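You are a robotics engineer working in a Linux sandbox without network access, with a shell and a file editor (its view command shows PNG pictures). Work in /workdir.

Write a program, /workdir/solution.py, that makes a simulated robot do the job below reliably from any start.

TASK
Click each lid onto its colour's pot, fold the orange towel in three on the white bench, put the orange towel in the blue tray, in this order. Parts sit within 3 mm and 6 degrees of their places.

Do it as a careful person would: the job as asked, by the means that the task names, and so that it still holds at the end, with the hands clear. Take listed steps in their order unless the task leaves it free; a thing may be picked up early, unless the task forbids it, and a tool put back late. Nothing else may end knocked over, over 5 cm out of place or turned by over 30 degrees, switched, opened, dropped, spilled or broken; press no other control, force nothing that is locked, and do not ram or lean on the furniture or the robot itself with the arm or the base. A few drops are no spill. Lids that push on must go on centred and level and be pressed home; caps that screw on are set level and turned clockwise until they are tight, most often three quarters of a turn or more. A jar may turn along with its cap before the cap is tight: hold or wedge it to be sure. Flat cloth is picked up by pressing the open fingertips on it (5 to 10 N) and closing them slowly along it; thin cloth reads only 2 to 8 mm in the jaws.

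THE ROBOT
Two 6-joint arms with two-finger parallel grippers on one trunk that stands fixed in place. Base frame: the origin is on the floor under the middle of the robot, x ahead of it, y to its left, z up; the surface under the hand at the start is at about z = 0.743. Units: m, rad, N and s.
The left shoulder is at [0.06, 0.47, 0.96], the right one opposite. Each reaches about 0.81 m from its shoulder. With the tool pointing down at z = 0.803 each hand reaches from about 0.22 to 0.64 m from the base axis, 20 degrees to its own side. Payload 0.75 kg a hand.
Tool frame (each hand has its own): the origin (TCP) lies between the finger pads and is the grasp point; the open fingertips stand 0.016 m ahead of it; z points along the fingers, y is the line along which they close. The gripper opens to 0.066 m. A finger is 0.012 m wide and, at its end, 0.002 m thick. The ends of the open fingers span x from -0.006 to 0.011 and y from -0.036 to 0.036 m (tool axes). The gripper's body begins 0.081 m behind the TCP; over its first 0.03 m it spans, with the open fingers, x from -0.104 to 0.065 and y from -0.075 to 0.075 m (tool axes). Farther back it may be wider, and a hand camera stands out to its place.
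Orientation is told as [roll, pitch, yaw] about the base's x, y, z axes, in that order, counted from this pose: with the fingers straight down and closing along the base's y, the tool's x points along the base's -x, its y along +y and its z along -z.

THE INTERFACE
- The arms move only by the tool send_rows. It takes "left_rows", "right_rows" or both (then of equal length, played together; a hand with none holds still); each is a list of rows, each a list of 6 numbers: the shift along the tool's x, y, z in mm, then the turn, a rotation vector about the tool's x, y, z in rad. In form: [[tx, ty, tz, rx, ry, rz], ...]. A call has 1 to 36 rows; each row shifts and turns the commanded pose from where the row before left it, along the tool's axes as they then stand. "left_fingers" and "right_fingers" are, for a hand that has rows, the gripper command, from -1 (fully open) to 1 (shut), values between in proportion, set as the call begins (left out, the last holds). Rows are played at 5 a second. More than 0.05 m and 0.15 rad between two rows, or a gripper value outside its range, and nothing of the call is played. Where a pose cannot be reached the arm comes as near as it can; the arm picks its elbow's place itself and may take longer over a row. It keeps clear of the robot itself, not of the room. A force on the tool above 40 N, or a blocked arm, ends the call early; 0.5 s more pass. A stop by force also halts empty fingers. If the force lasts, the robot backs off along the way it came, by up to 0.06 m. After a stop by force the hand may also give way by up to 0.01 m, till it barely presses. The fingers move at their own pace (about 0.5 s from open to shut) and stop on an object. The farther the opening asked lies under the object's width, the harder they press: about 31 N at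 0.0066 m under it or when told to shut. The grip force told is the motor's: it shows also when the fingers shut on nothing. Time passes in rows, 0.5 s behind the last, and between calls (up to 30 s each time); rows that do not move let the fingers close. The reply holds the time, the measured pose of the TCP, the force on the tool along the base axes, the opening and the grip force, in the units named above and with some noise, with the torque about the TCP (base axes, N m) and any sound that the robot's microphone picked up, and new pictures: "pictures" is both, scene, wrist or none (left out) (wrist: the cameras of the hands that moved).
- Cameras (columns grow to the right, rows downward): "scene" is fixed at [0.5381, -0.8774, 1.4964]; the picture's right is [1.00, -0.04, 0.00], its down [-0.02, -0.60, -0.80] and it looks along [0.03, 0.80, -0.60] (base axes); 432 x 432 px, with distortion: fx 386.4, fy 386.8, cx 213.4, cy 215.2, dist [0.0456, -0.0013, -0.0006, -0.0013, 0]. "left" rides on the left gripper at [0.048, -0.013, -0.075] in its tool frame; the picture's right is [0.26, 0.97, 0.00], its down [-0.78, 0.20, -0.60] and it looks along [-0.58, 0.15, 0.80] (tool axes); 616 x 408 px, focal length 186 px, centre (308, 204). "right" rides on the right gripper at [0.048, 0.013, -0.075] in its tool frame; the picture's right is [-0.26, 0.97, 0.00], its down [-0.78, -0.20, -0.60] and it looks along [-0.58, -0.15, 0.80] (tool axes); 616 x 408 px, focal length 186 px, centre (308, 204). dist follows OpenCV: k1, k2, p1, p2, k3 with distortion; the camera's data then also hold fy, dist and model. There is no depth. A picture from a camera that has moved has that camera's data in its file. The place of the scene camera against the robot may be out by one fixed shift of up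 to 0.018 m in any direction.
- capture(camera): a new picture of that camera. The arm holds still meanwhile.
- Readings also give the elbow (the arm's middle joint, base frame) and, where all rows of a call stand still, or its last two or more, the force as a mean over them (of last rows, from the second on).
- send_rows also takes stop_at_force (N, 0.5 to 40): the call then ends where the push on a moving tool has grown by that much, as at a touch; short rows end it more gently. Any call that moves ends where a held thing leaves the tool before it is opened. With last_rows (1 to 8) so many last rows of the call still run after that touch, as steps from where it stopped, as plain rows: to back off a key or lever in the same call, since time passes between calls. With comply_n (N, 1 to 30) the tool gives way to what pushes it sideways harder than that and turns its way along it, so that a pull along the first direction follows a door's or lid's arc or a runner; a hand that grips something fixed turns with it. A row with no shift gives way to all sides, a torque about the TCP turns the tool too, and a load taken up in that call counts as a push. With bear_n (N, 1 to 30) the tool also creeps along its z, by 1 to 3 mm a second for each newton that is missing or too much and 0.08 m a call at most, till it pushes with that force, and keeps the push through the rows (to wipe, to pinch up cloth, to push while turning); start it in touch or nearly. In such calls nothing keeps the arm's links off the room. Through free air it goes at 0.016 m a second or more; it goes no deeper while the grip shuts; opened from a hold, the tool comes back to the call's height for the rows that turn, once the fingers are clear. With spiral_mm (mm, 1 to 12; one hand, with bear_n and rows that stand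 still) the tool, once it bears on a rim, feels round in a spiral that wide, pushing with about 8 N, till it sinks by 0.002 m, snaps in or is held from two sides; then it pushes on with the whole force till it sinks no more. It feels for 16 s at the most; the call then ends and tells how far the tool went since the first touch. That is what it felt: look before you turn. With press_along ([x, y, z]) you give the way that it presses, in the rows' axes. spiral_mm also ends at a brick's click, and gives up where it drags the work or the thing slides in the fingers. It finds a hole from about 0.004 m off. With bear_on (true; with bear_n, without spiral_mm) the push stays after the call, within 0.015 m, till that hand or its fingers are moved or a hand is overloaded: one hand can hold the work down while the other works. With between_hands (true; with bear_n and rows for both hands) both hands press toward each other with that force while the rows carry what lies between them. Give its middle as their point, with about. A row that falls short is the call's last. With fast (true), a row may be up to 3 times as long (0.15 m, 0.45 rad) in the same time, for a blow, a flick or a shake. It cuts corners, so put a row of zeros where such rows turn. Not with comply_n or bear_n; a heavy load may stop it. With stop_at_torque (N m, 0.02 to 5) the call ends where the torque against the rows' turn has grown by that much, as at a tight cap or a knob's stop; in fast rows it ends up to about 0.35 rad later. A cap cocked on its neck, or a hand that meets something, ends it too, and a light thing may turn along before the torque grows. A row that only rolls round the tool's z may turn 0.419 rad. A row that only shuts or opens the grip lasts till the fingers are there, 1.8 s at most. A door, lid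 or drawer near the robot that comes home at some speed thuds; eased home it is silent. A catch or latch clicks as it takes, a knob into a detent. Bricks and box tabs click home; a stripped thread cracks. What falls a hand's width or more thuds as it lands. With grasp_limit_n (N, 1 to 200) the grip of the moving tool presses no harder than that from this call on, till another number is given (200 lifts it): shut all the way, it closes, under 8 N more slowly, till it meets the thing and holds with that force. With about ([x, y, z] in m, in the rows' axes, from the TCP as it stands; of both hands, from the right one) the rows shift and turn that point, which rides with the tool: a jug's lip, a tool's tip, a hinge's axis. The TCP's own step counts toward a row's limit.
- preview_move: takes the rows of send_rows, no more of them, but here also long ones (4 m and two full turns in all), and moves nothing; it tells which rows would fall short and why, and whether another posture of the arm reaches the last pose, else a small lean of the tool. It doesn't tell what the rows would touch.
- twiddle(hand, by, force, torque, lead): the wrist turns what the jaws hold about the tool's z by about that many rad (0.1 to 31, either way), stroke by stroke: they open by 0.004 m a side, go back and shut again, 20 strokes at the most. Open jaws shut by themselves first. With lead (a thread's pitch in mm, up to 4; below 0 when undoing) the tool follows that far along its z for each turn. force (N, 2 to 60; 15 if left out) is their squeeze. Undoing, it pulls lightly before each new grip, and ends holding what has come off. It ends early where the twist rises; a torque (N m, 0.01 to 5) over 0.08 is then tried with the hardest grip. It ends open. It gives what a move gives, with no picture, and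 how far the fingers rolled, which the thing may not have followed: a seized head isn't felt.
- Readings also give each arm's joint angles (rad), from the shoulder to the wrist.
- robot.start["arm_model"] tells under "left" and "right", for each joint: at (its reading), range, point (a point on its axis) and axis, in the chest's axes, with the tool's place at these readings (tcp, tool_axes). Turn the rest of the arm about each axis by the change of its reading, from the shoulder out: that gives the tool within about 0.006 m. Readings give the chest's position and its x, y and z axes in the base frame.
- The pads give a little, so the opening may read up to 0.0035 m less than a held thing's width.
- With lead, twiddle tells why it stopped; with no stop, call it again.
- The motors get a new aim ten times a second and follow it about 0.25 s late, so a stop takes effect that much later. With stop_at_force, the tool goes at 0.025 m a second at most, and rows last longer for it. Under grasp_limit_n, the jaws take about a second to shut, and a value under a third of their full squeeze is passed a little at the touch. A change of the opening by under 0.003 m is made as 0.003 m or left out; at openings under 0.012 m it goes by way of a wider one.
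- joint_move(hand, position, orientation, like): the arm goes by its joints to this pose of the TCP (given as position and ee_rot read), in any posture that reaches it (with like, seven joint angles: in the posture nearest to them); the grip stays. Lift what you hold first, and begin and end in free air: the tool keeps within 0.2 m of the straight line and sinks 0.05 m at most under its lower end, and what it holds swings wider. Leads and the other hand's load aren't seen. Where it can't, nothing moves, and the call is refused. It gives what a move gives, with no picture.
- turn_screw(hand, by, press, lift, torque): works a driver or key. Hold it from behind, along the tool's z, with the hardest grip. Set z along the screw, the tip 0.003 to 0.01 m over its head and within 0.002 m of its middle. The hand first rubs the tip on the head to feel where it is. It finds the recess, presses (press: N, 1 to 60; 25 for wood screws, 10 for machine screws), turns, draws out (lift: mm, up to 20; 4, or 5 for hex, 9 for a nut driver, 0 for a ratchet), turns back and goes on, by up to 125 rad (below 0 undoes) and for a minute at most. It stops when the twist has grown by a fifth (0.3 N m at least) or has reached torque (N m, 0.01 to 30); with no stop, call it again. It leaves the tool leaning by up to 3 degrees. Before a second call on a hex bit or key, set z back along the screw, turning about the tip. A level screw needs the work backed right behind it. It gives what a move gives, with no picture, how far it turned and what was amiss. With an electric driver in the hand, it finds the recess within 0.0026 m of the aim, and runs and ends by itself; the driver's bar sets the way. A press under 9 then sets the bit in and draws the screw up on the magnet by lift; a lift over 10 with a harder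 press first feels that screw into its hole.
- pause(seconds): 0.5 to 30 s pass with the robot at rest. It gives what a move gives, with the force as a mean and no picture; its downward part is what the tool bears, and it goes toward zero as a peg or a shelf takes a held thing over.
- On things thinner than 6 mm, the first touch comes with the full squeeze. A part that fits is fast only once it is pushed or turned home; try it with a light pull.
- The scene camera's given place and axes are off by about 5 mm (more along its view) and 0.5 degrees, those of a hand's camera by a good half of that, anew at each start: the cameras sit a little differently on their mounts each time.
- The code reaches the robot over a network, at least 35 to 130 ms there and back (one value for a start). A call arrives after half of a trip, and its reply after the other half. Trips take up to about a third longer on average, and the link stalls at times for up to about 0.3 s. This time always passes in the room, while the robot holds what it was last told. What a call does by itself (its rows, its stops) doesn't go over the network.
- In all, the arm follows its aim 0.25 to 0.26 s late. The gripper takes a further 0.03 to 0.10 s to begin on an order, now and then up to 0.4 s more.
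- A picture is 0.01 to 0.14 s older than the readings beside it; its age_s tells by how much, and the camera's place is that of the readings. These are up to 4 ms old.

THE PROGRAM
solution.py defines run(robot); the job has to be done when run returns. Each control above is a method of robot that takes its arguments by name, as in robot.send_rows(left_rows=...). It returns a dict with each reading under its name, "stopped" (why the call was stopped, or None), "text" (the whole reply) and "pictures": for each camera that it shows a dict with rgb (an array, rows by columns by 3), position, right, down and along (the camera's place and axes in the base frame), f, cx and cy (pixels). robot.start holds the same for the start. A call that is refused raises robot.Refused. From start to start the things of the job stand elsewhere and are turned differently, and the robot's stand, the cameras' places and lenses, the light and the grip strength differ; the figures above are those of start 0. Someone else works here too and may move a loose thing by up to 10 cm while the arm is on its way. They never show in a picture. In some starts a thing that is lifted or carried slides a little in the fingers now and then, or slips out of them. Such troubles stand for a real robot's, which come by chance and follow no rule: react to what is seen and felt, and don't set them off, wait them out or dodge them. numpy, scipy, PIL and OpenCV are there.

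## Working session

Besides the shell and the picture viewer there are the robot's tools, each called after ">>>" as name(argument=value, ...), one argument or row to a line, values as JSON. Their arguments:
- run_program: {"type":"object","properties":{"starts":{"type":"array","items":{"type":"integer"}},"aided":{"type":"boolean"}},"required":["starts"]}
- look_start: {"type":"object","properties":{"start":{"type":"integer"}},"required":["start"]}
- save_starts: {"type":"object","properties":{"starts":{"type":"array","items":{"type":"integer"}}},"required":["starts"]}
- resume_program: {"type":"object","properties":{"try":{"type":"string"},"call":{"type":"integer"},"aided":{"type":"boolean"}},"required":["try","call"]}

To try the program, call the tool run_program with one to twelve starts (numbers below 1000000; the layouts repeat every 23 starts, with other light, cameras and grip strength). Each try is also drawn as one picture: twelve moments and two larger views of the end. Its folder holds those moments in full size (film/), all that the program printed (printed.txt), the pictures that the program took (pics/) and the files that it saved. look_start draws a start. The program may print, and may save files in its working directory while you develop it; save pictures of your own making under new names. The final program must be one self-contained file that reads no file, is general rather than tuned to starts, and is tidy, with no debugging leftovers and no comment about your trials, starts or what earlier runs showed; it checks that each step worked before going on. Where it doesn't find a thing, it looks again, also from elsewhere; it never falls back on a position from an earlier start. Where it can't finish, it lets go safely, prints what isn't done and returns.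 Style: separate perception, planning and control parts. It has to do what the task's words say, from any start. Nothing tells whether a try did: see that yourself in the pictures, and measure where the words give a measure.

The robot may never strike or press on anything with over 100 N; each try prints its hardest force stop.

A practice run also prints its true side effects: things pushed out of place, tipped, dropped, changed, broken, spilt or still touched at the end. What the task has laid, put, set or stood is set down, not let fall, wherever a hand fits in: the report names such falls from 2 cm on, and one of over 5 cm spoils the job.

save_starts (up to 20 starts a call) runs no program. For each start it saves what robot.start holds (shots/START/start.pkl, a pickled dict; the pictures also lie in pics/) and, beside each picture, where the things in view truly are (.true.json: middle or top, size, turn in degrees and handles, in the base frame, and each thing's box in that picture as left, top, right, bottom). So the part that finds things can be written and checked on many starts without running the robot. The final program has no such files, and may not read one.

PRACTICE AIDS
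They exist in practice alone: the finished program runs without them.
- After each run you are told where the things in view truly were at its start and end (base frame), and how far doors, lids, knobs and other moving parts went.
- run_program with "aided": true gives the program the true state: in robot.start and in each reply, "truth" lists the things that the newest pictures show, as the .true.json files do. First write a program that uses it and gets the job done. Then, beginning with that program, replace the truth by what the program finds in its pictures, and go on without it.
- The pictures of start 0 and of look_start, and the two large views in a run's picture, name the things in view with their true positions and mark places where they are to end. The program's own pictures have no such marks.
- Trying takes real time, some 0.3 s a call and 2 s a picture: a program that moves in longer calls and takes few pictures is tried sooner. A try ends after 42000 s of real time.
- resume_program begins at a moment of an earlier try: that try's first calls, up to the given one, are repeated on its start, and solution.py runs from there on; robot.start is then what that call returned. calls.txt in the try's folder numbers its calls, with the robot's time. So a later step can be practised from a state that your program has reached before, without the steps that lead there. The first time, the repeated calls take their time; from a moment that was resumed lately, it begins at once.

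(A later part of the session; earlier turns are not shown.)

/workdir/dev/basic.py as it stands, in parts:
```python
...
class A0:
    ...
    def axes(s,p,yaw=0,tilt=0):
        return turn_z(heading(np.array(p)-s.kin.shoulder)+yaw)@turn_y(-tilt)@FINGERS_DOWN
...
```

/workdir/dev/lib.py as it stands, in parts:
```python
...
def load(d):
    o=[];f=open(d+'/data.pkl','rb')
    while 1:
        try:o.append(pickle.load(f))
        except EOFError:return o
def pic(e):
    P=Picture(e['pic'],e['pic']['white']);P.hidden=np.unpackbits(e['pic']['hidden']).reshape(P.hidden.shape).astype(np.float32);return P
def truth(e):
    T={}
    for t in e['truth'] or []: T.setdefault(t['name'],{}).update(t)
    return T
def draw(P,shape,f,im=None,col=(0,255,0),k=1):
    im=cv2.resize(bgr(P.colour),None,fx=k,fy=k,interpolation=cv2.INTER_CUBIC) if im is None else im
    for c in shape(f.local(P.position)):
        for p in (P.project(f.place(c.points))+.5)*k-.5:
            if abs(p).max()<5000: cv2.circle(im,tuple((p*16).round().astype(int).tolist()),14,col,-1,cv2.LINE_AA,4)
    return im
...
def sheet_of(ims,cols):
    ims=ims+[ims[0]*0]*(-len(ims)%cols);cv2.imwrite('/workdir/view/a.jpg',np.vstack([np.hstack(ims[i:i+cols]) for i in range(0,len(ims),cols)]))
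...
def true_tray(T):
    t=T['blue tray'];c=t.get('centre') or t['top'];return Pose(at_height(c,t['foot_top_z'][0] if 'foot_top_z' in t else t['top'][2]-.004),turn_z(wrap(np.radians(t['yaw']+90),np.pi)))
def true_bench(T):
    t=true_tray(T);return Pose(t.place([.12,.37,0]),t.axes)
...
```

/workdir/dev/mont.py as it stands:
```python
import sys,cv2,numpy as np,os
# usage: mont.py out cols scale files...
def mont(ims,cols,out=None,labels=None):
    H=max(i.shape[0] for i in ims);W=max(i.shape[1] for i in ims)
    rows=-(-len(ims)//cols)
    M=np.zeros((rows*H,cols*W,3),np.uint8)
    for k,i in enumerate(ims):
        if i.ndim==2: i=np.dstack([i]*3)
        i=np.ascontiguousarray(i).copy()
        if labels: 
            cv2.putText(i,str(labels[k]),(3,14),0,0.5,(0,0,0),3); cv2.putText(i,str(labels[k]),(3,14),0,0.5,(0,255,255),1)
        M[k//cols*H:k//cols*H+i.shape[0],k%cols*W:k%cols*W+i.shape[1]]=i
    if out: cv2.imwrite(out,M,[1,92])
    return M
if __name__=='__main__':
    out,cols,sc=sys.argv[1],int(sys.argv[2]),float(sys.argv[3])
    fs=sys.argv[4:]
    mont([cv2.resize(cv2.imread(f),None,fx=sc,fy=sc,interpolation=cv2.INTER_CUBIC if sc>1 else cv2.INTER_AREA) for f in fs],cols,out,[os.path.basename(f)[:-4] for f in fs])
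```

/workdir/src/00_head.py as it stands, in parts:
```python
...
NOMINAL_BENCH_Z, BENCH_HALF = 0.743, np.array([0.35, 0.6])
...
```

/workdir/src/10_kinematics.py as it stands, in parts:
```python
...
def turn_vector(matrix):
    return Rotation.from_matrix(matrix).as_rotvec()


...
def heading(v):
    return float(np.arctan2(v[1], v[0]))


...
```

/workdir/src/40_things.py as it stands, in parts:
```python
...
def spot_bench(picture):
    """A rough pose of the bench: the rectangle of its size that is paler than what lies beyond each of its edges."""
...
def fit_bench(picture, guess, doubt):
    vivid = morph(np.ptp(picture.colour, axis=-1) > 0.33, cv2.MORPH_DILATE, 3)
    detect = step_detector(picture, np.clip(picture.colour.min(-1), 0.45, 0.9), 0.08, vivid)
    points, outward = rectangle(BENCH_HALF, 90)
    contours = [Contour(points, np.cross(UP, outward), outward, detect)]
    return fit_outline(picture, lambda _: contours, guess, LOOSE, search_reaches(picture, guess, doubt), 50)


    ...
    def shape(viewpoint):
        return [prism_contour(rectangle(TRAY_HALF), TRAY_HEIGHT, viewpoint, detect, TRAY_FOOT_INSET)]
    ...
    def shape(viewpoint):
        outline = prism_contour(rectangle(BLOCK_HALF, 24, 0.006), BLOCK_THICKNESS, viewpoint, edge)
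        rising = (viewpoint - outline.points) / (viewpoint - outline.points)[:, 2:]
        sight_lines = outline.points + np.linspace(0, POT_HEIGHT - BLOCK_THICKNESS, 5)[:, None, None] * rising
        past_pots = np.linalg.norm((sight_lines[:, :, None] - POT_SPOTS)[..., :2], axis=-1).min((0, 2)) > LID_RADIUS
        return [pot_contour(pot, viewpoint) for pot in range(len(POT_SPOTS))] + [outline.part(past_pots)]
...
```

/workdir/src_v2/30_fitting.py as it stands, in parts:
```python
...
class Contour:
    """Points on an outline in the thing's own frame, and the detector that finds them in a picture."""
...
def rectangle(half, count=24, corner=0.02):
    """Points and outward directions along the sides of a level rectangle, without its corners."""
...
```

```bash
cd /workdir; cat src/60*.py; cat dev/trace.py; head -c 6000 runs/055_start342/log.txt; ls runs/055_start342 runs/054_start342; ls runs/055_start342/pics | head -30
```

```text
# ======================================================================================
# Control: the two soft arms
# ======================================================================================

LONGEST_ROW = 0.049


class Arm:
    """One arm: its readings, its last goal and command, and what has been learnt about its errors.

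    The joints sag and stick, so a command has to lead the goal by an amount that depends on the posture and
    on the way each joint is turning. `errors` tell how the true pose differs from the read one.
    """

    SAG = np.array([0.0, 0.042, 0.028, 0.06, 0.06, 0.0])
    STICK = np.array([0.003, 0.0, 0.002, 0.002, 0.003, 0.002])
    STICK_UNDER_LOAD = np.array([0.0, 0.03, 0.027, 0.0, 0.0, 0.0])
    STIFFNESS = np.array([200.0, 265.0, 227.0, 25.0, 55.0, 25.0])

    def __init__(self, name, start):
        self.name = name
        self.kinematics = Kinematics(1 if name == "left" else -1, start["arm_model"][name], start["chest position"])
        self.errors = np.zeros(9)
        self.sense = np.zeros(6)
        self.trim = np.zeros(6)
        self.push = np.zeros(3)
        self.asked, self.load = FULL_OPENING, None
        self.read(start)
        self.goal = self.pose
        self.command = Pose(*self.kinematics.forward(self.joints + 0.7 * self.lead(self.joints)))
        self.lens = mounted_picture(Picture(start["pictures"][name]), self.reading, self.opening)

    def read(self, reply):
        axes = Rotation.from_euler("xyz", reply[self.name + "_ee_rot"]).as_matrix() @ FINGERS_DOWN
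        self.reading = Pose(np.array(reply[self.name + "_position"]), axes)
        self.wrist_flipped = reply[self.name + "_joint angles"][5] < 0
        self.force = np.array(reply.get(self.name + "_mean force", reply[self.name + "_force"]))
        self.opening = reply[self.name + "_opening"]

    @property
    def pose(self):
        """Where the tool truly is, as far as the calibration tells."""
        return self.kinematics.true_pose(self.reading, self.errors)

    @property
    def joints(self):
        return self.kinematics.inverse(*self.pose)

    @property
    def tip(self):
        return self.pose.place(FINGERTIP)

    @property
    def holds_lid(self):
        return self.asked < 0.042 < self.opening < 0.056

    @property
    def holds_cloth(self):
        return self.asked < 0.0006 < self.opening < 0.02

    def recalibrate(self, errors):
        reading = self.kinematics.reading_at(self.kinematics.inverse(*self.goal), self.errors)
        self.goal, self.errors = self.kinematics.true_pose(reading, errors), errors

    def lead(self, joints):
        axes, points, tcp, tool = self.kinematics.frames(joints)
        lever = -np.cross(axes, points[3] + tool @ [0.02, 0, 0.07] - points)[:, 2]
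        stick = self.sense * (self.STICK + self.STICK_UNDER_LOAD * np.abs(lever))
        press = np.cross(axes, tcp + tool @ FINGERTIP - points) @ self.push / self.STIFFNESS
        return stick - self.SAG * lever + press + self.trim

    def row_to(self, goal):
        """The row that takes the command on to where it holds the tool at the next goal."""
        joints = self.kinematics.inverse(*goal)
        self.sense = np.clip(self.sense + wrap(joints - self.kinematics.inverse(*self.goal)) / 0.0008, -1, 1)
        wanted = self.kinematics.reading_at(self.kinematics.within_reach(joints + self.lead(joints)), self.errors)
        command = self.command.toward(wanted, min(1.0, LONGEST_ROW / span(self.command, wanted)))
        step = self.command.relative(command)
        self.goal, self.command = goal, command
        return [float(v) for v in np.r_[1000 * step.position, turn_vector(step.axes)]]

    def resync(self):
        """In free air, after the robot has shifted the command by itself: the command is what holds the arm here."""
        self.goal = self.pose
        self.command = self.kinematics.reading_at(self.joints + self.lead(self.joints), self.errors)

    def learn(self):
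        """After a move through free air: a part of what each joint fell short is added to its lead."""
        short = wrap(self.kinematics.within_reach(self.kinematics.inverse(*self.goal)) - self.joints)
        if np.abs(short).max() > 0.04:
            self.resync()
        else:
            self.trim = np.clip(0.9 * self.trim + 0.45 * np.clip(short, -0.012, 0.012), -0.015, 0.015)
            self.sense = np.clip(self.sense + short * (self.STICK_UNDER_LOAD == 0) / 0.005, -1, 1)


class Rig:
    """Moves the arms along paths, works the fingers and takes calibrated pictures."""

    def __init__(self, robot):
        self.robot = robot
        self.left, self.right = Arm("left", robot.start), Arm("right", robot.start)
        self.arms = (self.left, self.right)
        self.survey = Survey()
        for arm in self.arms:
            self.survey.add_arm(arm.name, arm.kinematics)
        self.scene_white, self.has_moved = None, False
        self.clicks, self.pops = 0, 0

    def other(self, arm):
        return self.right if arm is self.left else self.left

    def nearer(self, place):
        return min(self.arms, key=lambda arm: distance(arm.kinematics.shoulder[:2], place[:2]))

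    def hear(self, reply):
        """Counts the sounds of lids that go home or come loose; gives the reply back."""
        self.clicks += reply["text"].count("snap")
        self.pops += reply["text"].count("pop")
        return reply

    def move(self, paths, speed=0.19, opening=None, rest=0, free=True, **options):
        """Takes each arm through its poses, all in step and easing in and out. False if it was stopped."""
        goals = timed_goals({arm: [arm.goal] + list(poses) for arm, poses in paths.items()}, speed)
        if opening is not None:
            for arm in paths:
                options[arm.name + "_fingers"], arm.asked = 1 - 2 * opening / FULL_OPENING, opening
        count = len(next(iter(goals.values())))
        for first in range(0, count + rest, 36):
            steps = np.minimum(np.arange(first, min(first + 36, count + rest)), count - 1)
            rows = {arm.name + "_rows": [arm.row_to(poses[k]) for k in steps] for arm, poses in goals.items()}
            reply, self.has_moved = self.hear(self.robot.send_rows(**rows, **options)), True
            for arm in self.arms:
                arm.read(reply)
            if reply["stopped"]:
                for arm in paths:
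                    arm.goal, arm.command = arm.pose, arm.reading
                return False
            if "out of reach" in reply["text"]:
                for arm in paths:
                    arm.resync()
                return False
        if free:
            for arm in paths:
                arm.learn()
        return True

    def go(self, arm, *poses, **options):
        return self.move({arm: poses}, **options)

    def settle(self, arm, goal, tolerance=0.001):
        """Comes down on a pose in free air by ever shorter steps, till the hand is in line with it."""
        sideways = unit(np.cross(UP, goal.position - arm.kinematics.shoulder))
        for height in (0.014, 0.005, 0.002, 0.001, 0.0, 0.0):
            self.go(arm, goal.raised(height))
            if height < 0.003 and abs((arm.pose.position - goal.position) @ sideways) < tolerance:
                break

    def grip(self, arms, opening, rest=1, **options):
        return self.move({arm: [arm.goal] for arm in arms}, opening=opening, rest=rest, free=False, **options)

    def travel(self, goals, height=0.1, **options):
        """Takes hands to their goals by way of a height above the bench that clears all that lies there."""
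        floor = self.survey.bench_z + height
        for arm in goals:
            if arm.wrist_flipped:
                self.recover(arm)
        return self.move({arm: swing(arm.kinematics, arm.goal, goal, floor) for arm, goal in goals.items()}, **options)

    def park(self, *arms):
        poses = {arm: parking_pose(self.survey, arm.kinematics) for arm in arms}
        away = {arm: pose for arm, pose in poses.items() if span(arm.goal, pose) > 0.04}
        if away and not self.travel(away):
            for arm in away:
                self.recover(arm)

    def recover(self, arm):
        """Takes an arm that is stuck, or whose wrist has gone through its straight posture, to its parking place."""
        self.go(arm, arm.pose.raised(max(self.survey.bench_z + 0.18 - arm.tip[2], 0)))
        tool = parking_pose(self.survey, arm.kinematics)
        orientation = Rotation.from_matrix(tool.axes @ FINGERS_DOWN).as_euler("xyz")
        posture = np.insert(arm.kinematics.inverse(*tool), 2, 0)
        try:
            arm.read(self.robot.joint_move(hand=arm.name, position=tool.position.tolist(),
                                           orientation=orientation.tolist(), like=posture.tolist()))
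        except self.robot.Refused:
            return
        arm.resync()

    def capture(self, camera, usual_white):
        return Picture(self.hear(self.robot.capture(camera=camera))["pictures"][camera], usual_white)

    def scene_picture(self):
        picture = self.capture("scene", self.scene_white)
        self.scene_white = picture.white if self.scene_white is None else self.scene_white
        told = Pose(picture.position, picture.axes)
        picture.camera = "scene"
        picture.mounting = lambda error: Pose(told.position + error[:3], turn(error[3:]) @ told.axes)
        self.survey.aim(picture)
        return picture

    def hand_picture(self, arm):
        picture = self.capture(arm.name, arm.lens.white)
        picture.camera, reading = arm.name, arm.reading
        picture.mounting = lambda errors: arm.kinematics.true_pose(reading, errors).carry(arm.lens)
        self.survey.aim(picture)
        return picture.hiding(finger_mask(picture, arm.pose, arm.opening))

    def sight(self, name, picture, fit):
        """Hands a fit to the survey, and what it teaches about the joints to the arms."""
        if fit:
            self.survey.sight(name, picture, fit, loose=name != "bench")
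            for arm in self.arms:
                arm.recalibrate(self.survey[arm.name])
        return fit


def timed_goals(paths, speed):
    """Samples paths with equally many poses at five goals a second, with a gentle start and end."""
    lengths = np.max([[span(a, b) for a, b in zip(poses, poses[1:])] for poses in paths.values()], axis=0)
    marks = np.r_[0, np.cumsum(lengths)]
    for count in itertools.count(1):
        k = np.arange(count)
        steps = np.minimum(np.minimum(0.015 * (k + 1), 0.003 * 2.6 ** np.minimum(k[::-1], 9)), speed / 5)
        if steps.sum() >= marks[-1]:
            break
    where = np.interp(np.cumsum(steps) / steps.sum() * marks[-1], marks, np.arange(len(marks)))
    legs = np.minimum(where.astype(int), len(lengths) - 1)
    return {arm: [poses[k].toward(poses[k + 1], w - k) for k, w in zip(legs, where)] for arm, poses in paths.items()}


# ---- development only ----
import pickle
np.set_printoptions(suppress=True,precision=4,linewidth=200)
class Tap:
    "records calls; TAP.say writes to log.txt"
    def __init__(s,robot):
        s.r=robot; s.start=robot.start; s.Refused=robot.Refused; s.last=robot.start; s.n=0; s.f=open('log.txt','w'); s.data=[]; s.t=0; s.pk=open('data.pkl','wb')
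        globals()['TAP']=s
    def __getattr__(s,k):
        def call(**kw):
            r=getattr(s.r,k)(**kw); s.n+=1; s.last=r; s.t=r.get('time',s.t)
            if r['stopped']: s.say('STOPPED',r['stopped'])
            for l in r['text'].split('\n'):
                if not l.startswith(('left_','right_','time','chest','left joints','right joints','taken','stopped','stops so far')): s.say('TEXT',l[:200])
            return r
        return call
    def say(s,*a): print('#%d %.0fs'%(s.n,s.t),*a,file=s.f,flush=True)
    def keep(s,**kw): pickle.dump(dict(kw,n=s.n),s.pk); s.pk.flush()
    def T(s,n):
        o={}
        for t in s.last.get('truth',[]):
            if t['name']==n:o.update(t)
        return o
def picdata(P): return dict(rgb=P.rgb.astype(np.uint8),position=P.position,right=P.axes[:,0],down=P.axes[:,1],along=P.axes[:,2],f=P.focal[0],fy=P.focal[1],cx=P.centre[0]+.5,cy=P.centre[1]+.5,dist=P.dist,white=P.white,hidden=np.packbits(P.hidden>0))
_hp=Rig.hand_picture;_sp=Rig.scene_picture
def hp(s,arm):
    P=_hp(s,arm); TAP.keep(kind='pic',cam=arm.name,pic=picdata(P),joints=arm.joints,pose=tuple(arm.pose),opening=arm.opening,truth=TAP.last.get('truth')); return P
def sp(s):
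    P=_sp(s); TAP.keep(kind='pic',cam='scene',pic=picdata(P),truth=TAP.last.get('truth')); return P
Rig.hand_picture=hp;Rig.scene_picture=sp
def brief(x):
    if isinstance(x,Fit): return 'Fit%s %s %s'%(x.position.round(4),np.degrees(turn_vector(x.axes)).round(1),x.support)
    if isinstance(x,Pose): return 'Pose%s'%x.position.round(3)
    if isinstance(x,Arm): return x.name
    if isinstance(x,Picture): return 'pic:'+str(x.camera)
    if isinstance(x,np.ndarray): return str(x.round(3).tolist()) if x.size<13 else 'arr%s'%(x.shape,)
    if isinstance(x,(float,np.floating)): return '%.3f'%x
    if isinstance(x,(list,tuple)): return '('+', '.join(map(brief,x[:8]))+')'
    if isinstance(x,dict): return '{'+', '.join(brief(k)+':'+brief(v) for k,v in x.items())+'}'
    if hasattr(x,'__dataclass_fields__'): return type(x).__name__+brief(list(vars(x).values()))
    return str(x)[:40]
def spy(owner,*names,pre=True):
    for n in names:
        f=globals()[n] if owner is None else getattr(owner,n)
        def g(*a,_f=f,_n=n,**k):
            if pre: TAP.say('>',_n,*[brief(x) for x in a[(owner is not None):]])
            r=_f(*a,**k)
            if r is not None or not pre: TAP.say('<',_n,brief(r))
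            return r
        if owner is None: globals()[n]=g
        else: setattr(owner,n,g)
import os
START=int(os.getcwd().split('start')[-1].split('_')[0]) if 'start' in os.getcwd() else 0
def _plain(v):
    if isinstance(v,Picture): return ('Picture',{k:x for k,x in vars(v).items() if k!='mounting'})
    return ('Pose',v.position,v.axes) if isinstance(v,Pose) else v
def _rich(v):
    if isinstance(v,tuple) and v[0]=='Pose': return Pose(*v[1:])
    if isinstance(v,tuple) and v[0]=='Picture':
        p=Picture.__new__(Picture);vars(p).update(v[1]);return p
    return v
def checkpoint(rig,tag):
    st=dict(survey=vars(rig.survey),white=rig.scene_white,arms=[{k:_plain(v) for k,v in vars(a).items() if k!='kinematics'} for a in rig.arms],start={k:v for k,v in TAP.start.items() if k!='pictures'})
    pickle.dump(st,open('state%d.pkl'%TAP.n,'wb'));TAP.say('CHECKPOINT',tag)
def restore(robot,path):
    st=pickle.load(open(path,'rb'));robot.start=st['start'];robot.n=int(path.split('state')[-1][:-4]);rig=Rig(robot);vars(rig.survey).update(st['survey']);rig.scene_white=st['white']
    for a,d in zip(rig.arms,st['arms']): vars(a).update({k:_rich(v) for k,v in d.items()})
    return rig
#5 4s < sight_tray Fit[ 0.4543 -0.314   0.7402] [ 0.5 -1.1 -1.3] [42]
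#7 7s < sight_tray Fit[ 0.4587 -0.3115  0.7355] [ 0.2 -1.1 -2.4] [95]
#7 7s > find_block
#11 14s > cap yellow
#24 28s < grasp True
#35 44s < hook True
#35 44s > press yellow
#44 54s TEXT heard: snap
#45 56s > cap purple
#62 76s < grasp True
#73 92s < hook True
#73 92s > press purple
#81 101s TEXT heard: snap
#82 102s > cap red
#93 115s < grasp True
#102 127s < hook False
#113 141s < hook True
#113 141s > press red
#121 150s TEXT heard: snap
#122 152s > cap green
#133 164s < grasp True
#144 181s < hook True
#144 181s > press green
#152 190s TEXT heard: snap
#153 191s > find_block
#156 194s > slide_block_back
#156 194s > cap blue
#167 207s < grasp True
#175 219s TEXT heard: snap
#178 222s < hook True
#178 222s > find_block
#183 228s < sight_tray Fit[ 0.4733 -0.3099  0.7326] [ 2.1 -0.2 -2.3] [71]
#185 232s SEE start {} folds 0 148x227 r47 whole True 0.29 top 64 [[-89,65,4],[56,96,4],[83,11,4],[-88,-110,5]]
#185 232s PLAN hem 2 True [[0.389, -0.12], [0.52, 0.031]] 0.228
#190 246s GRIP [('r', [386.4, -121.9, 5.7], [-4.8, -4.4, 17.9]), ('l', [515.3, 32.9, -0.8], [-15.5, 15.2, 17.8])] -> [('r', 0.0026, [388.5, -119.5, 5.0], [-0.61, -0.3, 13.53], 29.7), ('l', 0.0, [523.9, 40.0, -0.8], [-9.11, 9.72, 14.96], 22.8)] bench 0.7370430012929837 [(array([ 0.2, -0.2,  0.2, -3.2, -1.1,  0.9]), array([ 0.0058,  0.0057, -0.0005])), (array([ 0.8,  0.9, -0.3,  4.1, -3.4,  0.3]), array([-0.0159,  0.0093,  0.0041]))]
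#191 247s LETGO [('r', 0.0026, 27, [1.0, 2.0, -3.0]), ('l', 0.0, 24, [1.0, 0.0, -4.0])]
#193 250s PINCH False [('r', 0.0656, 0), ('l', 0.0659, 18)]
#195 254s < sight_tray Fit[ 0.4734 -0.3     0.7162] [ 5.1  0.  -2.2] [74]
#197 258s SEE hem {'td': [[2, -3, -6], [5, -1, -1]], 'op': [2.6, 0.0], 'z': [27, 24], 'held': 0, 'tilt': [0, 18]} folds 0 191x236 r60 whole True 0.32 top 60 [[-131,64,4],[7,120,4],[49,45,4],[-96,-106,8]]
#197 258s PLAN hem 2 True [[0.4, -0.122], [0.535, 0.02]] 0.244
#202 271s STOPPED stopped in row 1 (left hand): the force on the tool passed its limit at 40 N (the readings are from after the stop); the commanded pose is now the measured one
#202 271s GRIP [('r', [397.8, -124.9, 4.0], [-6.1, -6.8, 21.5]), ('l', [529.4, 21.6, -0.0], [-19.2, 18.5, 23.3])] -> [('r', 0.0022, [400.0, -121.3, 3.9], [-4.37, -4.14, 19.95], 28.8), ('l', 0.0378, [526.5, 16.6, 0.1], [-18.61, 16.45, 24.89], 0.2)] bench 0.7373406600639264 [(array([-0.7, -0. ,  0.2, -3. , -1. ,  0.2]), array([0.0099, 0.009 , 0.0002])), (array([ 0.9,  0.9, -0.3,  4.1, -3.4,  0.3]), array([-0.0184,  0.0104,  0.0043]))]
#203 272s LETGO [('r', 0.0022, 32, [1.0, 0.0, -5.0]), ('l', 0.0378, 40, [7.0, -6.0, -3.0])]
#205 275s PINCH False [('r', 0.0659, 0), ('l', 0.0658, 24)]
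#207 280s < sight_tray Fit[ 0.4681 -0.3169  0.7438] [ 0.2 -0.1 -2.4] [78]
#209 284s SEE hem {'td': [[0, -4, -4], [5, -2, -2]], 'op': [2.2, 37.8], 'z': [32, 40], 'held': 0, 'tilt': [0, 24]} folds 0 164x242 r42 whole True 0.33 top 61 [[-115,67,4],[21,126,4],[67,43,4],[-77,-105,8]]
#209 284s PLAN hem 3 True [[0.429, -0.142], [0.539, 0.009]] 0.2
#214 297s GRIP [('r', [425.7, -143.9, 3.7], [-5.2, -5.2, 21.1]), ('l', [534.8, 12.9, 0.2], [-19.3, 16.0, 24.4])] -> [('r', 0.0018, [424.8, -138.1, 3.5], [-3.4, -1.34, 19.68], 28.8), ('l', 0.0, [532.9, 5.7, 0.4], [-13.81, 11.84, 20.86], 22.6)] bench 0.7373126121300791 [(array([-0.7,  0. ,  0.2, -3. , -1. ,  0.2]), array([0.0102, 0.009 , 0.0004])), (array([ 0.9,  0.9, -0.3,  4.1, -3.4,  0.3]), array([-0.0184,  0.0105,  0.0042]))]
#215 298s LETGO [('r', 0.0018, 28, [0.0, 0.0, -4.0]), ('l', 0.0, 30, [9.0, -8.0, -4.0])]
#217 301s PINCH False [('r', 0.0659, 0), ('l', 0.0659, 30)]
#219 305s < sight_tray Fit[ 0.468  -0.317   0.7439] [ 0.2 -0.1 -2.4] [78]
#221 309s SEE hem {'td': [[3, -2, -4], [5, 2, -3]], 'op': [1.8, 0.0], 'z': [28, 30], 'held': 0, 'tilt': [0, 30]} folds 0 196x249 r80 whole True 0.35 top 62 [[-143,59,4],[-13,133,4],[45,45,5],[-81,-116,7]]
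#221 309s PLAN cone 3 True [[0.369, 0.08]] 0.0
#227 325s GRIP [('l', [365.6, 83.4, 0.0], [-7.2, 7.5, 20.4])] -> [('l', 0.0118, [368.1, 80.4, -0.5], [-1.42, 1.51, 17.93], 29.0)] bench 0.7373040147360003 [(array([ 0.9,  0.9, -0.3,  4.1, -3.4,  0.3]), array([-0.0184,  0.0105,  0.0042]))]
#228 326s PINCH True [('l', 0.011, 0)]
#230 340s LETGO [('l', 0.0106, 25, [-5.0, 9.0, 2.0])]
#234 348s < sight_tray Fit[ 0.4695 -0.3065  0.7274] [ 3.   0.2 -2.1] [78]
#238 353s SEE cone {'td': [[-1, -5, 0]], 'held': [11.0], 'tilt': [0], 'op': [10.6], 'z': [25]} folds 0 138x372 r58 whole True 0.4 top 40 [[-23,-24,4],[-25,-188,7],[25,50,8],[0,190,4]]
#238 353s PLAN cone 3 True [[0.351, 0.257]] 0.0
#247 375s GRIP [('l', [349.0, 259.0, 4.6], [-1.4, 0.7, 5.2])] -> [('l', 0.0046, [348.8, 259.1, 3.9], [-1.55, 1.15, 5.51], 5.5)] bench 0.7372901518167392 [(array([ 0.9,  0.9, -0.3,  4.1, -3.4,  0.3]), array([-0.0184,  0.0105,  0.0042]))]
#248 376s PINCH True [('l', 0.0038, 0)]
#250 390s LETGO [('l', 0.0027, 22, [2.0, -3.0, 2.0])]
#254 398s < sight_tray Fit[ 0.4696 -0.3059  0.7266] [ 3.1  0.1 -2.2] [78]
#258 404s SEE cone {'td': [[-1, -2, -5]], 'held': [3.8], 'tilt': [0], 'op': [2.7], 'z': [22]} folds 0 175x354 r84 whole True 0.45 top 46 [[-76,112,4],[-32,218,4],[26,-58,7],[-28,-156,4]]
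#258 404s PLAN hem 1 True [[0.343, -0.095], [0.483, -0.017]] 0.212
#264 423s GRIP [('r', [342.0, -102.1, 4.7], [-12.7, -16.6, 22.3]), ('l', [487.0, -11.7, 1.3], [1.6, 0.4, 7.1])] -> [('r', 0.0, [347.8, -98.7, 4.4], [-5.33, -6.4, 12.83], 22.5), ('l', 0.0035, [481.8, -17.0, 1.5], [-4.06, 2.51, 8.58], 4.5)] bench 0.7372777945402053 [(array([-0.7,  0.1,  0.2, -3. , -1. ,  0.1]), array([0.0104, 0.009 , 0.0006])), (array([ 0.9,  0.9, -0.3,  4.1, -3.4,  0.3]), array([-0.0184,  0.0105,  0.0042]))]
#265 425s LETGO [('r', 0.0, 27, [4.0, 5.0, -5.0]), ('l', 0.0021, 29, [14.0, -11.0, -5.0])]
#267 428s PINCH False [('r', 0.0659, 24), ('l', 0.0659, 30)]
#269 433s < sight_tray Fit[ 0.4681 -0.3164  0.7432] [ 0.3 -0.1 -2.3] [79]
#273 439s SEE hem {'td': [[3, 4, -6], [4, 4, -4]], 'op'runs/054_start342:
calls.txt
film
film.png
pics
printed.txt
solution.py

runs/055_start342:
calls.txt
data.pkl
film
film.png
log.txt
pics
printed.txt
solution.py
000_left.json
000_left.png
000_right.json
000_right.png
000_scene.json
000_scene.png
001_scene.json
001_scene.png
003_left.json
003_left.png
004_right.json
004_right.png
005_right.json
005_right.png
008_right.json
008_right.png
009_left.json
009_left.png
013_left.json
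013_left.png
014_left.json
014_left.png
015_scene.json
015_scene.png
017_left.json
017_left.png
020_left.json
020_left.png
025_left.json
025_left.png
```

```bash
cd /workdir/dev; cat > t_342.py <<'EOF'
from lib import *
import sys
D=load(sys.argv[1]); N=int(sys.argv[2]) if len(sys.argv)>2 else 6
ims=[]
first=True
for e in [e for e in D if e['kind']=='pic'][:N]:
    P=pic(e);T=truth(e)
    if first:
        b=true_bench(T);tr=true_tray(T);print('true bench',b.position,np.degrees(heading(b.axes[:,0])),'tray',tr.position)
        g=spot_bench(P);print('spot',g.position,np.degrees(heading(g.axes[:,0])));first=False
    f=fit_bench(P,g,.05)
    print(e['n'],e['cam'],None if f is None else (f.position,np.degrees(turn_vector(f.axes)),f.support,np.sqrt(np.diag(f.covariance))))
    pts,out=rectangle(BENCH_HALF,90)
    sh=lambda v:[Contour(pts,pts,pts,None)]
    im=draw(P,sh,b,col=(0,0,255))
    if f: im=draw(P,sh,f,im)
    im=cv2.copyMakeBorder(im,0,432-im.shape[0],0,616-im.shape[1],0)
    ims.append(im)
sheet_of(ims,2)
EOF
python t_342.py ../runs/055_start342 6
```

```text
true bench [0.57  0.061 0.74 ] -1.0000000000000013 tray [ 0.444 -0.307  0.74 ]
spot [0.591 0.05  0.743] -1.0
1 scene (array([0.597, 0.059, 0.738]), array([ 0.068,  0.   , -1.457]), array([305]), array([0.001, 0.   , 0.001, 0.001, 0.003, 0.001]))
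3 left (array([0.535, 0.069, 0.705]), array([ 3.55,  2.06, -3.95]), array([76]), array([0.005, 0.003, 0.004, 0.008, 0.011, 0.007]))
4 right (array([0.595, 0.065, 0.745]), array([ 2.939, -0.532, -2.001]), array([114]), array([0.035, 0.006, 0.023, 0.011, 0.063, 0.012]))
5 right (array([0.593, 0.058, 0.744]), array([ 0.554, -0.421, -1.741]), array([114]), array([0.036, 0.006, 0.022, 0.011, 0.062, 0.014]))
7 right (array([0.592, 0.06 , 0.744]), array([ 0.504, -1.531, -1.893]), array([132]), array([0.005, 0.002, 0.003, 0.007, 0.015, 0.006]))
8 left (array([0.592, 0.047, 0.743]), array([ 0.649,  0.224, -2.006]), array([66]), array([0.036, 0.017, 0.019, 0.019, 0.05 , 0.034]))
```

View /workdir/view/a.jpg

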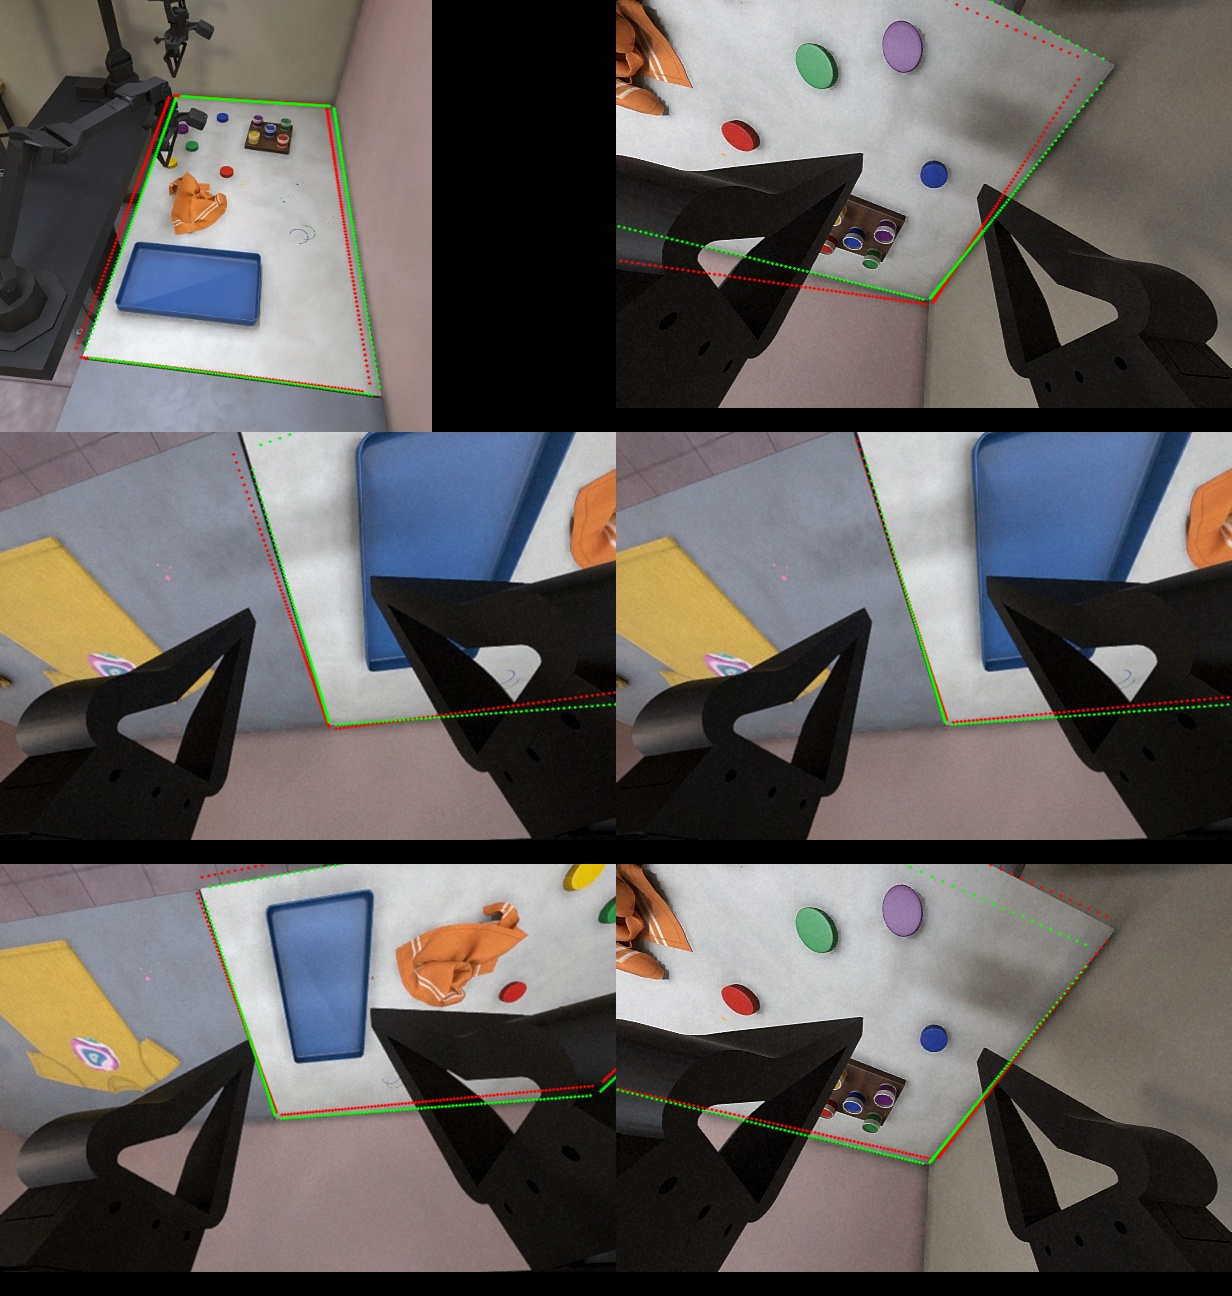

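```bash
cd /workdir; cat src/75*.py; cat dev/towel_trace.py dev/exp15.py
```

```text
# ======================================================================================
# Control: the towel
# ======================================================================================

class ClothHands:
    """Pinches cloth off the bench, carries it and lets go of it, with one hand or with both."""

    PRESS, SPEED = 8.0, 0.14

    def __init__(self, rig):
        self.rig, self.misses = rig, 0

    def perform(self, move):
        """False if the pinch missed."""
        if self.pinch(move):
            self.carry(move)
        return not self.misses

    def pinch(self, move, thickness=0.0):
        """True if each hand has taken hold of cloth of at least this thickness."""
        rig, tools = self.rig, {arm: poses[0] for arm, poses in move.paths.items()}
        rig.park(*rig.arms)
        self.misses += 1
        if not rig.travel({arm: tool.raised(0.025) for arm, tool in tools.items()}, opening=move.width):
            return False
        tools = {arm: self.line_up(arm, tool, move.pulls[arm]) for arm, tool in tools.items()}
        if self.touch_down(tools):
            rig.grip(tools, 0.0)
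        for arm in tools:
            arm.push = np.zeros(3)
        rig.move({arm: [tool.raised(0.025)] for arm, tool in tools.items()})
        if all(arm.holds_cloth and arm.opening > thickness for arm in tools):
            self.misses = 0
        else:
            self.let_go({arm: [tool.raised(0.025), tool.raised(0.08)] for arm, tool in tools.items()})
        return not self.misses

    def line_up(self, arm, tool, pull):
        """The pose for a pinch at a hem, corrected by a look from just above it; it bites deeper after a miss."""
        if pull.inset is None:
            return tool
        inward = direction(pull.line)
        hem = at_height(pull.point - pull.inset * inward, self.rig.survey.bench_z + 0.003)
        deeper = hem_offset(self.rig.hand_picture(arm), hem, inward) + 0.002 * min(self.misses - 1, 2)
        return tool.shifted(deeper * at_height(inward, 0))

    def touch_down(self, tools):
        """Lets the hands sink under a light push till they rest on something; it is firmer after a miss."""
        for arm in tools:
            arm.push = -UP * (self.PRESS + 3 * min(self.misses - 1, 2))
        heights = {arm: 0.017 for arm in tools}
        for _ in range(6):
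            before, lower = heights, {arm: [tool.raised(heights[arm] - 0.0006)] for arm, tool in tools.items()}
            if not self.rig.move(lower, free=False):
                return False
            heights = {arm: max(arm.pose.position[2] - tool.position[2], -0.01) for arm, tool in tools.items()}
            if all(before[arm] - heights[arm] < 0.0015 and before[arm] < 0.017 for arm in tools):
                break
        return True

    def advance(self, move, count):
        """Carries the cloth through the first stops of its way; gives the rest of the move."""
        self.rig.move({arm: poses[1:count + 1] for arm, poses in move.paths.items()}, speed=self.SPEED, free=False)
        return ClothMove(move.pulls, {arm: poses[count - 1:] for arm, poses in move.paths.items()})

    def carry(self, move):
        """Sets the cloth down at the end of its way, also if one of two hands loses it."""
        ways = {arm: poses[1:-2] for arm, poses in move.paths.items()}
        for first in (0, -2):
            if not any(arm.holds_cloth for arm in ways):
                break
            if self.rig.move({arm: poses[first:] for arm, poses in ways.items()}, speed=self.SPEED, free=False):
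                return self.let_go({arm: poses[-2:] for arm, poses in move.paths.items()})
        self.let_go({arm: [arm.pose, arm.pose.raised(0.03)] for arm in ways})

    def let_go(self, ways):
        self.rig.move({arm: poses[:1] for arm, poses in ways.items()}, speed=0.07, opening=FULL_OPENING, free=False)
        self.rig.move({arm: poses[1:] for arm, poses in ways.items()}, speed=0.08)


class TrayMover:
    """Slides the tray aside where it takes up the part of the bench that both arms reach, and back again."""

    def __init__(self, lookout):
        self.lookout, self.rig, self.survey = lookout, lookout.rig, lookout.survey
        self.moved = np.zeros(3)

    @property
    def displaced(self):
        return abs(self.moved @ self.survey.pose("tray").axes[:, 1]) > 0.015

    def slide(self, aside):
        """Pushes the tray sideways by so much, with the open fingers against the middle of a long wall."""
        tray = self.lookout.check_tray()
        way = np.sign(aside) * tray.axes[:, 1]
        wall = tray.position - TRAY_HALF[1] * way + UP * TRAY_HEIGHT / 2
        arm = self.rig.nearer(wall)
        first, last = plan_push(self.survey, arm.kinematics, [wall - 0.025 * way, wall + (abs(aside) - 0.002) * way])
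        self.rig.park(*self.rig.arms)
        self.rig.travel({arm: first.raised(0.05)}, opening=FULL_OPENING)
        self.rig.go(arm, first, last, speed=0.05, free=False)
        self.rig.go(arm, arm.pose.shifted(-0.012 * way), arm.pose.shifted(0.05 * UP - 0.02 * way))
        self.moved = self.moved + self.lookout.check_tray().position - tray.position

    def slide_back(self):
        for _ in range(3):
            if self.displaced:
                self.slide(-self.moved @ self.survey.pose("tray").axes[:, 1])


class TowelJob:
    """Shakes the towel out, folds it like a letter and lays it in the tray; it looks after every move."""

    MOVES, FEASIBLE, SLACK = 170, 2.5, 0.02
    FULL_SPAN = TOWEL_WIDTH - 2 * CORNER_INSET - 0.025

    def __init__(self, lookout):
        self.lookout, self.rig, self.survey = lookout, lookout.rig, lookout.survey
        self.hands, self.arms = ClothHands(self.rig), (self.rig.right, self.rig.left)
        self.shoulders = np.array([arm.kinematics.shoulder[:2] for arm in self.arms])
        self.folds, self.redone = 0, collections.Counter()
        self.released, self.span_to_beat, self.shifts = None, 0.0, 0

    def run(self):
        tray = TrayMover(self.lookout)
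        aside = plan_tray_shift(self.survey, self.shoulders)
        if aside:
            tray.slide(aside)
        try:
            self.fold_and_stow()
        finally:
            tray.slide_back()
        if aside:
            self.fold_and_stow()

    def fold_and_stow(self):
        for _ in range(self.MOVES):
            towel = self.lookout.find_towel(0.003 + 0.004 * self.folds)
            sheet = self.check_folds(towel)
            if not sheet:
                self.spread(towel)
            elif self.folds == 1:
                self.fold(towel, sheet)
            elif towel.lies_in(self.survey.pose("tray")):
                return
            else:
                self.stow(sheet)
        raise Unfinished("the towel could not be " + ("laid in the tray" if self.folds == 2 else "folded"))

    def check_folds(self, towel):
        """The towel's rectangle if the folds made so far are neat; otherwise the folding begins anew."""
        if self.folds:
            stage = (self.folds, towel.touches(self.survey.pose("tray")))
            slack = self.SLACK + 0.002 * min(self.redone[stage], 4)
            sheet = towel.folded_sheet(self.folds, self.survey.pose("bench").axes[:2, 0], slack)
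            if sheet:
                return sheet
            self.redone[stage] += 1
            self.folds, self.span_to_beat = 0, 0.0
        return None

    def plan(self, pulls):
        """One pull goes to either arm; of two, the one that ends farther right goes to the right arm."""
        if len(pulls) == 1:
            return cheapest(plan_pulls(self.survey, {arm: pulls[0]}) for arm in self.arms)
        return plan_pulls(self.survey, dict(zip(self.arms, sorted(pulls, key=lambda pull: pull.way[-1][1]))))

    def spread(self, towel):
        """One move toward a flat towel. Drawn out by one corner it shows the opposite one, drawn out by those two
        it shows its hems, and drawn out by a hem it lies flat."""
        hems = [hold for hold in towel.hems(0.5 if self.released is None else 0.68) if hold.span > self.span_to_beat]
        tips = towel.tips(towel.centre if self.released is None else self.released)[self.hands.misses // 4:]
        for holds in (hems, towel.diagonals(), tips) if self.hands.misses < 3 else (tips,):
            hold, move, folds = self.plan_lay(holds)
            if move:
                if self.hands.perform(move):
                    self.folds, self.shifts = folds, 0
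                    self.released = np.mean([arm.tip[:2] for arm in move.paths], axis=0)
                    self.span_to_beat = min(hold.span + 0.015, self.FULL_SPAN) if holds is hems else 0.0
                return
            if holds and self.shifts < 2:
                return self.shift(towel, holds[0].points)
        self.shift(towel, towel.centre[None])

    def plan_lay(self, holds):
        """The first hold that can be laid out, the move and the number of folds that it makes."""
        bench = self.survey.pose("bench")
        near_hems = [hold for hold in holds if hold.clean and hold.inward[0] @ bench.axes[:2, 0] > 0]
        choices = [(hold, (0,), sag, 1) for hold in near_hems for sag in SAGS[:2]]
        for hold in holds:
            choices += [(hold, (1, 3), SAGS[0], 0)] * (len(hold.points) == 1)
            choices += [(hold, (0,), sag, 0) for sag in SAGS if sag[0] < 0.7 * hold.drop]
        for hold, quarters, sag, folds in choices:
            if quarters == (0,):
                width = max(hold.span + 2 * CORNER_INSET, TOWEL_WIDTH)
                site = plan_site(self.survey, self.shoulders, TOWEL_LENGTH * 2 / 3, width)
                run_up = BENCH_HALF[0] + bench.local(at_height(site.centre, 0))[0] - site.length / 2 + OVERHANG
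            else:
                site, run_up = plan_site(self.survey, self.shoulders, 0.15, hold.drop + 0.02), 0.04
            cost, move = cheapest(self.plan(laying_pulls(hold, site.turned(quarter), run_up, sense, sag, folds))
                                  for quarter in quarters for sense in (1, -1)[:len(hold.points)])
            if cost < self.FEASIBLE:
                return hold, move, folds
        return None, None, 0

    def shift(self, towel, wanted):
        """Slides the towel, or lifts it out of the tray, so that the wanted points of it come within easy reach."""
        shift = plan_shift(self.survey, self.shoulders, towel, wanted)
        height = 0.3 if towel.touches(self.survey.pose("tray")) else 0.02
        best = towel.centre + 0.04 * unit(shift)
        points = [towel.inmost(best + offset[:2]) for offset in [np.zeros(2), *circle(0.08, 6)[0]]]
        plans = [self.plan([shifting_pull(point, point + shift + 0.015 * unit(shift), height)]) for point in points]
        options = [(cost + 5 * distance(point, best), move) for point, (cost, move) in zip(points, plans)]
        self.hands.perform(cheapest(options)[1])
        self.shifts += 1

    def fold(self, towel, sheet):
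        cost, move = self.plan(folding_pulls(towel, sheet))
        if cost > self.FEASIBLE or self.hands.misses > 2:
            self.folds = 0
        elif self.hands.perform(move):
            self.folds = 2

    def stow(self, sheet):
        """Lays the folded towel in the tray, with one more look at the tray when the towel hangs above it."""
        tray = self.lookout.check_tray()
        move = cheapest(self.plan([stowing_pull(sheet, end, tray)]) for end in (-1, 1))[1]
        if self.hands.pinch(move, SEVERAL_LAYERS - 0.0004 * self.hands.misses):
            move = self.hands.advance(move, STOPS_TO_TRAY)
            self.lookout.sight_tray(self.lookout.look())
            moved = span(tray, self.survey.pose("tray")) > 0.015
            self.hands.carry(move.following(tray, self.survey.pose("tray")) if moved else move)


OP={'op':'start','par':{}}
_init=TowelJob.__init__
def _i(s,*a): _init(s,*a);globals()['JOB']=s
TowelJob.__init__=_i
_find=Lookout.find_towel
def find(lo,h):
    t=_find(lo,h);s=JOB;T=TAP.T('orange towel');z=s.survey.bench_z;u=s.survey.pose('bench').axes[:2,0];sh=t.sheet(u)
    if s.folds==2 and sh.length>sh.width: sh=t.sheet(across(u))
    C=np.array(T['own_corners']) if T else np.zeros((0,3))
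    loc=np.c_[(C[:,:2]-sh.centre)@np.c_[sh.along,across(sh.along)],C[:,2]-z]
    TAP.say('SEE',OP['op'],OP['par'],'folds',s.folds,'%dx%d r%d'%(sh.length*1000,sh.width*1000,t.raggedness(sh)*1000),'whole',t.whole,T.get('lies_open'),'top',T and round((T['top_z']-z)*1000),str((loc*1000).round().astype(int).tolist()).replace(' ',''))
    TAP.keep(kind='towel',cam='',op=OP['op'],par=dict(OP['par']),folds=s.folds,colour=(np.clip(t.view.colour*200,0,255)).astype(np.uint8),low=t.view.low,cell=t.view.cell,outline=t.outline,centre=t.centre,sheet=vars(sh),rag=t.raggedness(sh),C=C,loc=loc,T=T,z=z,u=u,tray=s.survey['tray'].copy(),bench=s.survey['bench'].copy())
    OP.update(op='none',par={});return t
Lookout.find_towel=find
_pinch=ClothHands.pinch
def pinch(s,m,*a):
    TAP.keep(kind='pinch',cam='',tools=[tuple(p[0]) for p in m.paths.values()],width=m.width)
    ok=_pinch(s,m,*a);OP['par']['held']=[round(a.opening*1000,1) for a in m.paths] if ok else 0
    OP['par']['tilt']=[round(np.degrees(np.arccos(min(1,-p[0].axes[2,2])))) for p in m.paths.values()];TAP.say('PINCH',ok,[(a.name[0],a.opening,round(np.degrees(np.arccos(min(1,-p[0].axes[2,2]))))) for a,p in m.paths.items()]);return ok
ClothHands.pinch=pinch
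_lg=ClothHands.let_go
def let_go(s,w):
    OP['par'].setdefault('op',[a.opening*1000 for a in w]);OP['par']['z']=[round((a.tip[2]-s.rig.survey.bench_z)*1000) for a in w];TAP.say('LETGO',[(a.name[0],a.opening,round((a.tip[2]-s.rig.survey.bench_z)*1000),a.force.round().tolist()) for a in w]);return _lg(s,w)
ClothHands.let_go=let_go
spy(LidJob,'slide_block','slide_block_back','put_back','cap','press','find_block');spy(LidJob,'grasp','hook',pre=False);spy(Rig,'recover');spy(TrayMover,'slide');spy(ClothHands,'advance',pre=False);spy(ClothMove,'following');spy(Lookout,'sight_tray',pre=False)
RNG=np.random.default_rng(START);VARY={}
for _n in('spread','shift','fold','stow'):
    def _g(s,*a,_f=getattr(TowelJob,_n),_n=_n):
        OP['op']=_n
        for k,v in VARY.get(_n,{}).items(): globals()[k]=OP['par'][k]=float(RNG.choice(v))
        return _f(s,*a)
    setattr(TowelJob,_n,_g)
_pl=TowelJob.plan_lay
def plan_lay(s,holds):
    r=_pl(s,holds)
    if holds:
        h=holds[0];k='cone' if len(h.points)==1 else 'diag' if h.span>.3 else 'LAY' if r[2] else 'hem';TAP.say('PLAN',k,len(holds),bool(r[1]),h.points.round(3).tolist(),round(h.span,3))
        if r[1]: OP['op']=k
    return r
TowelJob.plan_lay=plan_lay
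_run=run
def run(robot):
    _run(Tap(robot));TAP.say('END')
_ho=hem_offset
def hem_offset(P,p,i):
    r=_ho(P,p,i);OP['par'].setdefault('off',[]).append(round(r*1000,1));TAP.keep(kind='hem',cam='',point=p,inward=i,off=r);return r
_td=ClothHands.touch_down
def td(s,tools):
    r=_td(s,tools);OP['par']['td']=[(t.local(a.tip)-FINGERTIP).__mul__(1000).round().astype(int).tolist() for a,t in tools.items()]
    if 'off' in OP['par'] and 'x' in VARY:
        for a in tools: s.rig.hand_picture(a);TAP.keep(kind='down',cam='',tip=a.tip)
    return r
ClothHands.touch_down=td
TowelJob.MOVES=9
VARY={'x':1}
_g0=Rig.grip
def _grip(s,arms,opening,*a,**k):
    arms=list(arms);b=[(x.name[0],((x.tip-UP*s.survey.bench_z)*1000).round(1).tolist(),x.force.tolist()) for x in arms]
    r=_g0(s,arms,opening,*a,**k)
    if opening==0: TAP.say('GRIP',b,'->',[(x.name[0],x.opening,((x.tip-UP*s.survey.bench_z)*1000).round(1).tolist(),x.force.tolist(),TAP.last[x.name+'_finger_force']) for x in arms],'bench',s.survey.bench_z,[(np.degrees(x.errors[:6]).round(1),x.errors[6:]) for x in arms])
    return r
Rig.grip=_grip
```

```bash
cd /workdir; tail -c +6000 runs/055_start342/log.txt | sed 's/bench 0.7.*//' | cut -c1-330; tail -30 runs/055_start342/printed.txt | cut -c1-250
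```

```text
': [0.0, 2.1], 'z': [27, 29], 'held': 0, 'tilt': [24, 30]} folds 0 195x354 r92 whole True 0.49 top 43 [[-81,116,4],[-16,215,4],[43,-65,6],[-42,-154,4]]
#273 439s PLAN hem 1 True [[0.343, -0.096], [0.495, -0.068]] 0.172
#275 448s TEXT right hand out of reach, approached as far as the arm can: row 17 (row 17: the arm would meet the other arm; short by 0.007 m and 0.0 rad)
#275 448s PINCH False [('r', 0.0539, 6), ('l', 0.0541, 24)]
#277 452s < sight_tray Fit[ 0.4705 -0.3     0.7172] [ 4.9  0.2 -2.1] [79]
#281 458s SEE hem {'held': 0, 'tilt': [6, 24]} folds 0 195x354 r90 whole True 0.49 top 43 [[-80,117,4],[-13,215,4],[42,-65,6],[-44,-154,4]]
#281 458s PLAN hem 1 True [[0.343, -0.096], [0.494, -0.068]] 0.172
#283 467s TEXT right hand out of reach, approached as far as the arm can: row 18 (row 18: the arm would meet the other arm; short by 0.023 m and 0.017 rad)
#283 467s TEXT the right wrist leant on something, up to 5 N
#283 467s PINCH False [('r', 0.0539, 6), ('l', 0.0541, 24)]
#285 472s < sight_tray Fit[ 0.4707 -0.2995  0.7164] [ 5.1 -0.1 -2.2] [74]
#289 477s SEE hem {'held': 0, 'tilt': [6, 24]} folds 0 196x355 r92 whole True 0.49 top 43 [[-81,115,4],[-15,215,4],[43,-65,6],[-43,-154,4]]
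#289 477s PLAN cone 3 True [[0.384, 0.24]] 0.0
#295 490s GRIP [('l', [384.7, 239.0, 1.4], [-7.7, 4.9, 22.8])] -> [('l', 0.0024, [386.2, 232.6, 1.6], [-3.09, 0.49, 18.91], 29.1)] 
#296 491s PINCH True [('l', 0.0024, 0)]
#298 506s LETGO [('l', 0.0022, 34, [-8.0, 12.0, 2.0])]
#301 516s END
Not done: fold the towel in three and put it in the tray (the towel could not be folded).
```

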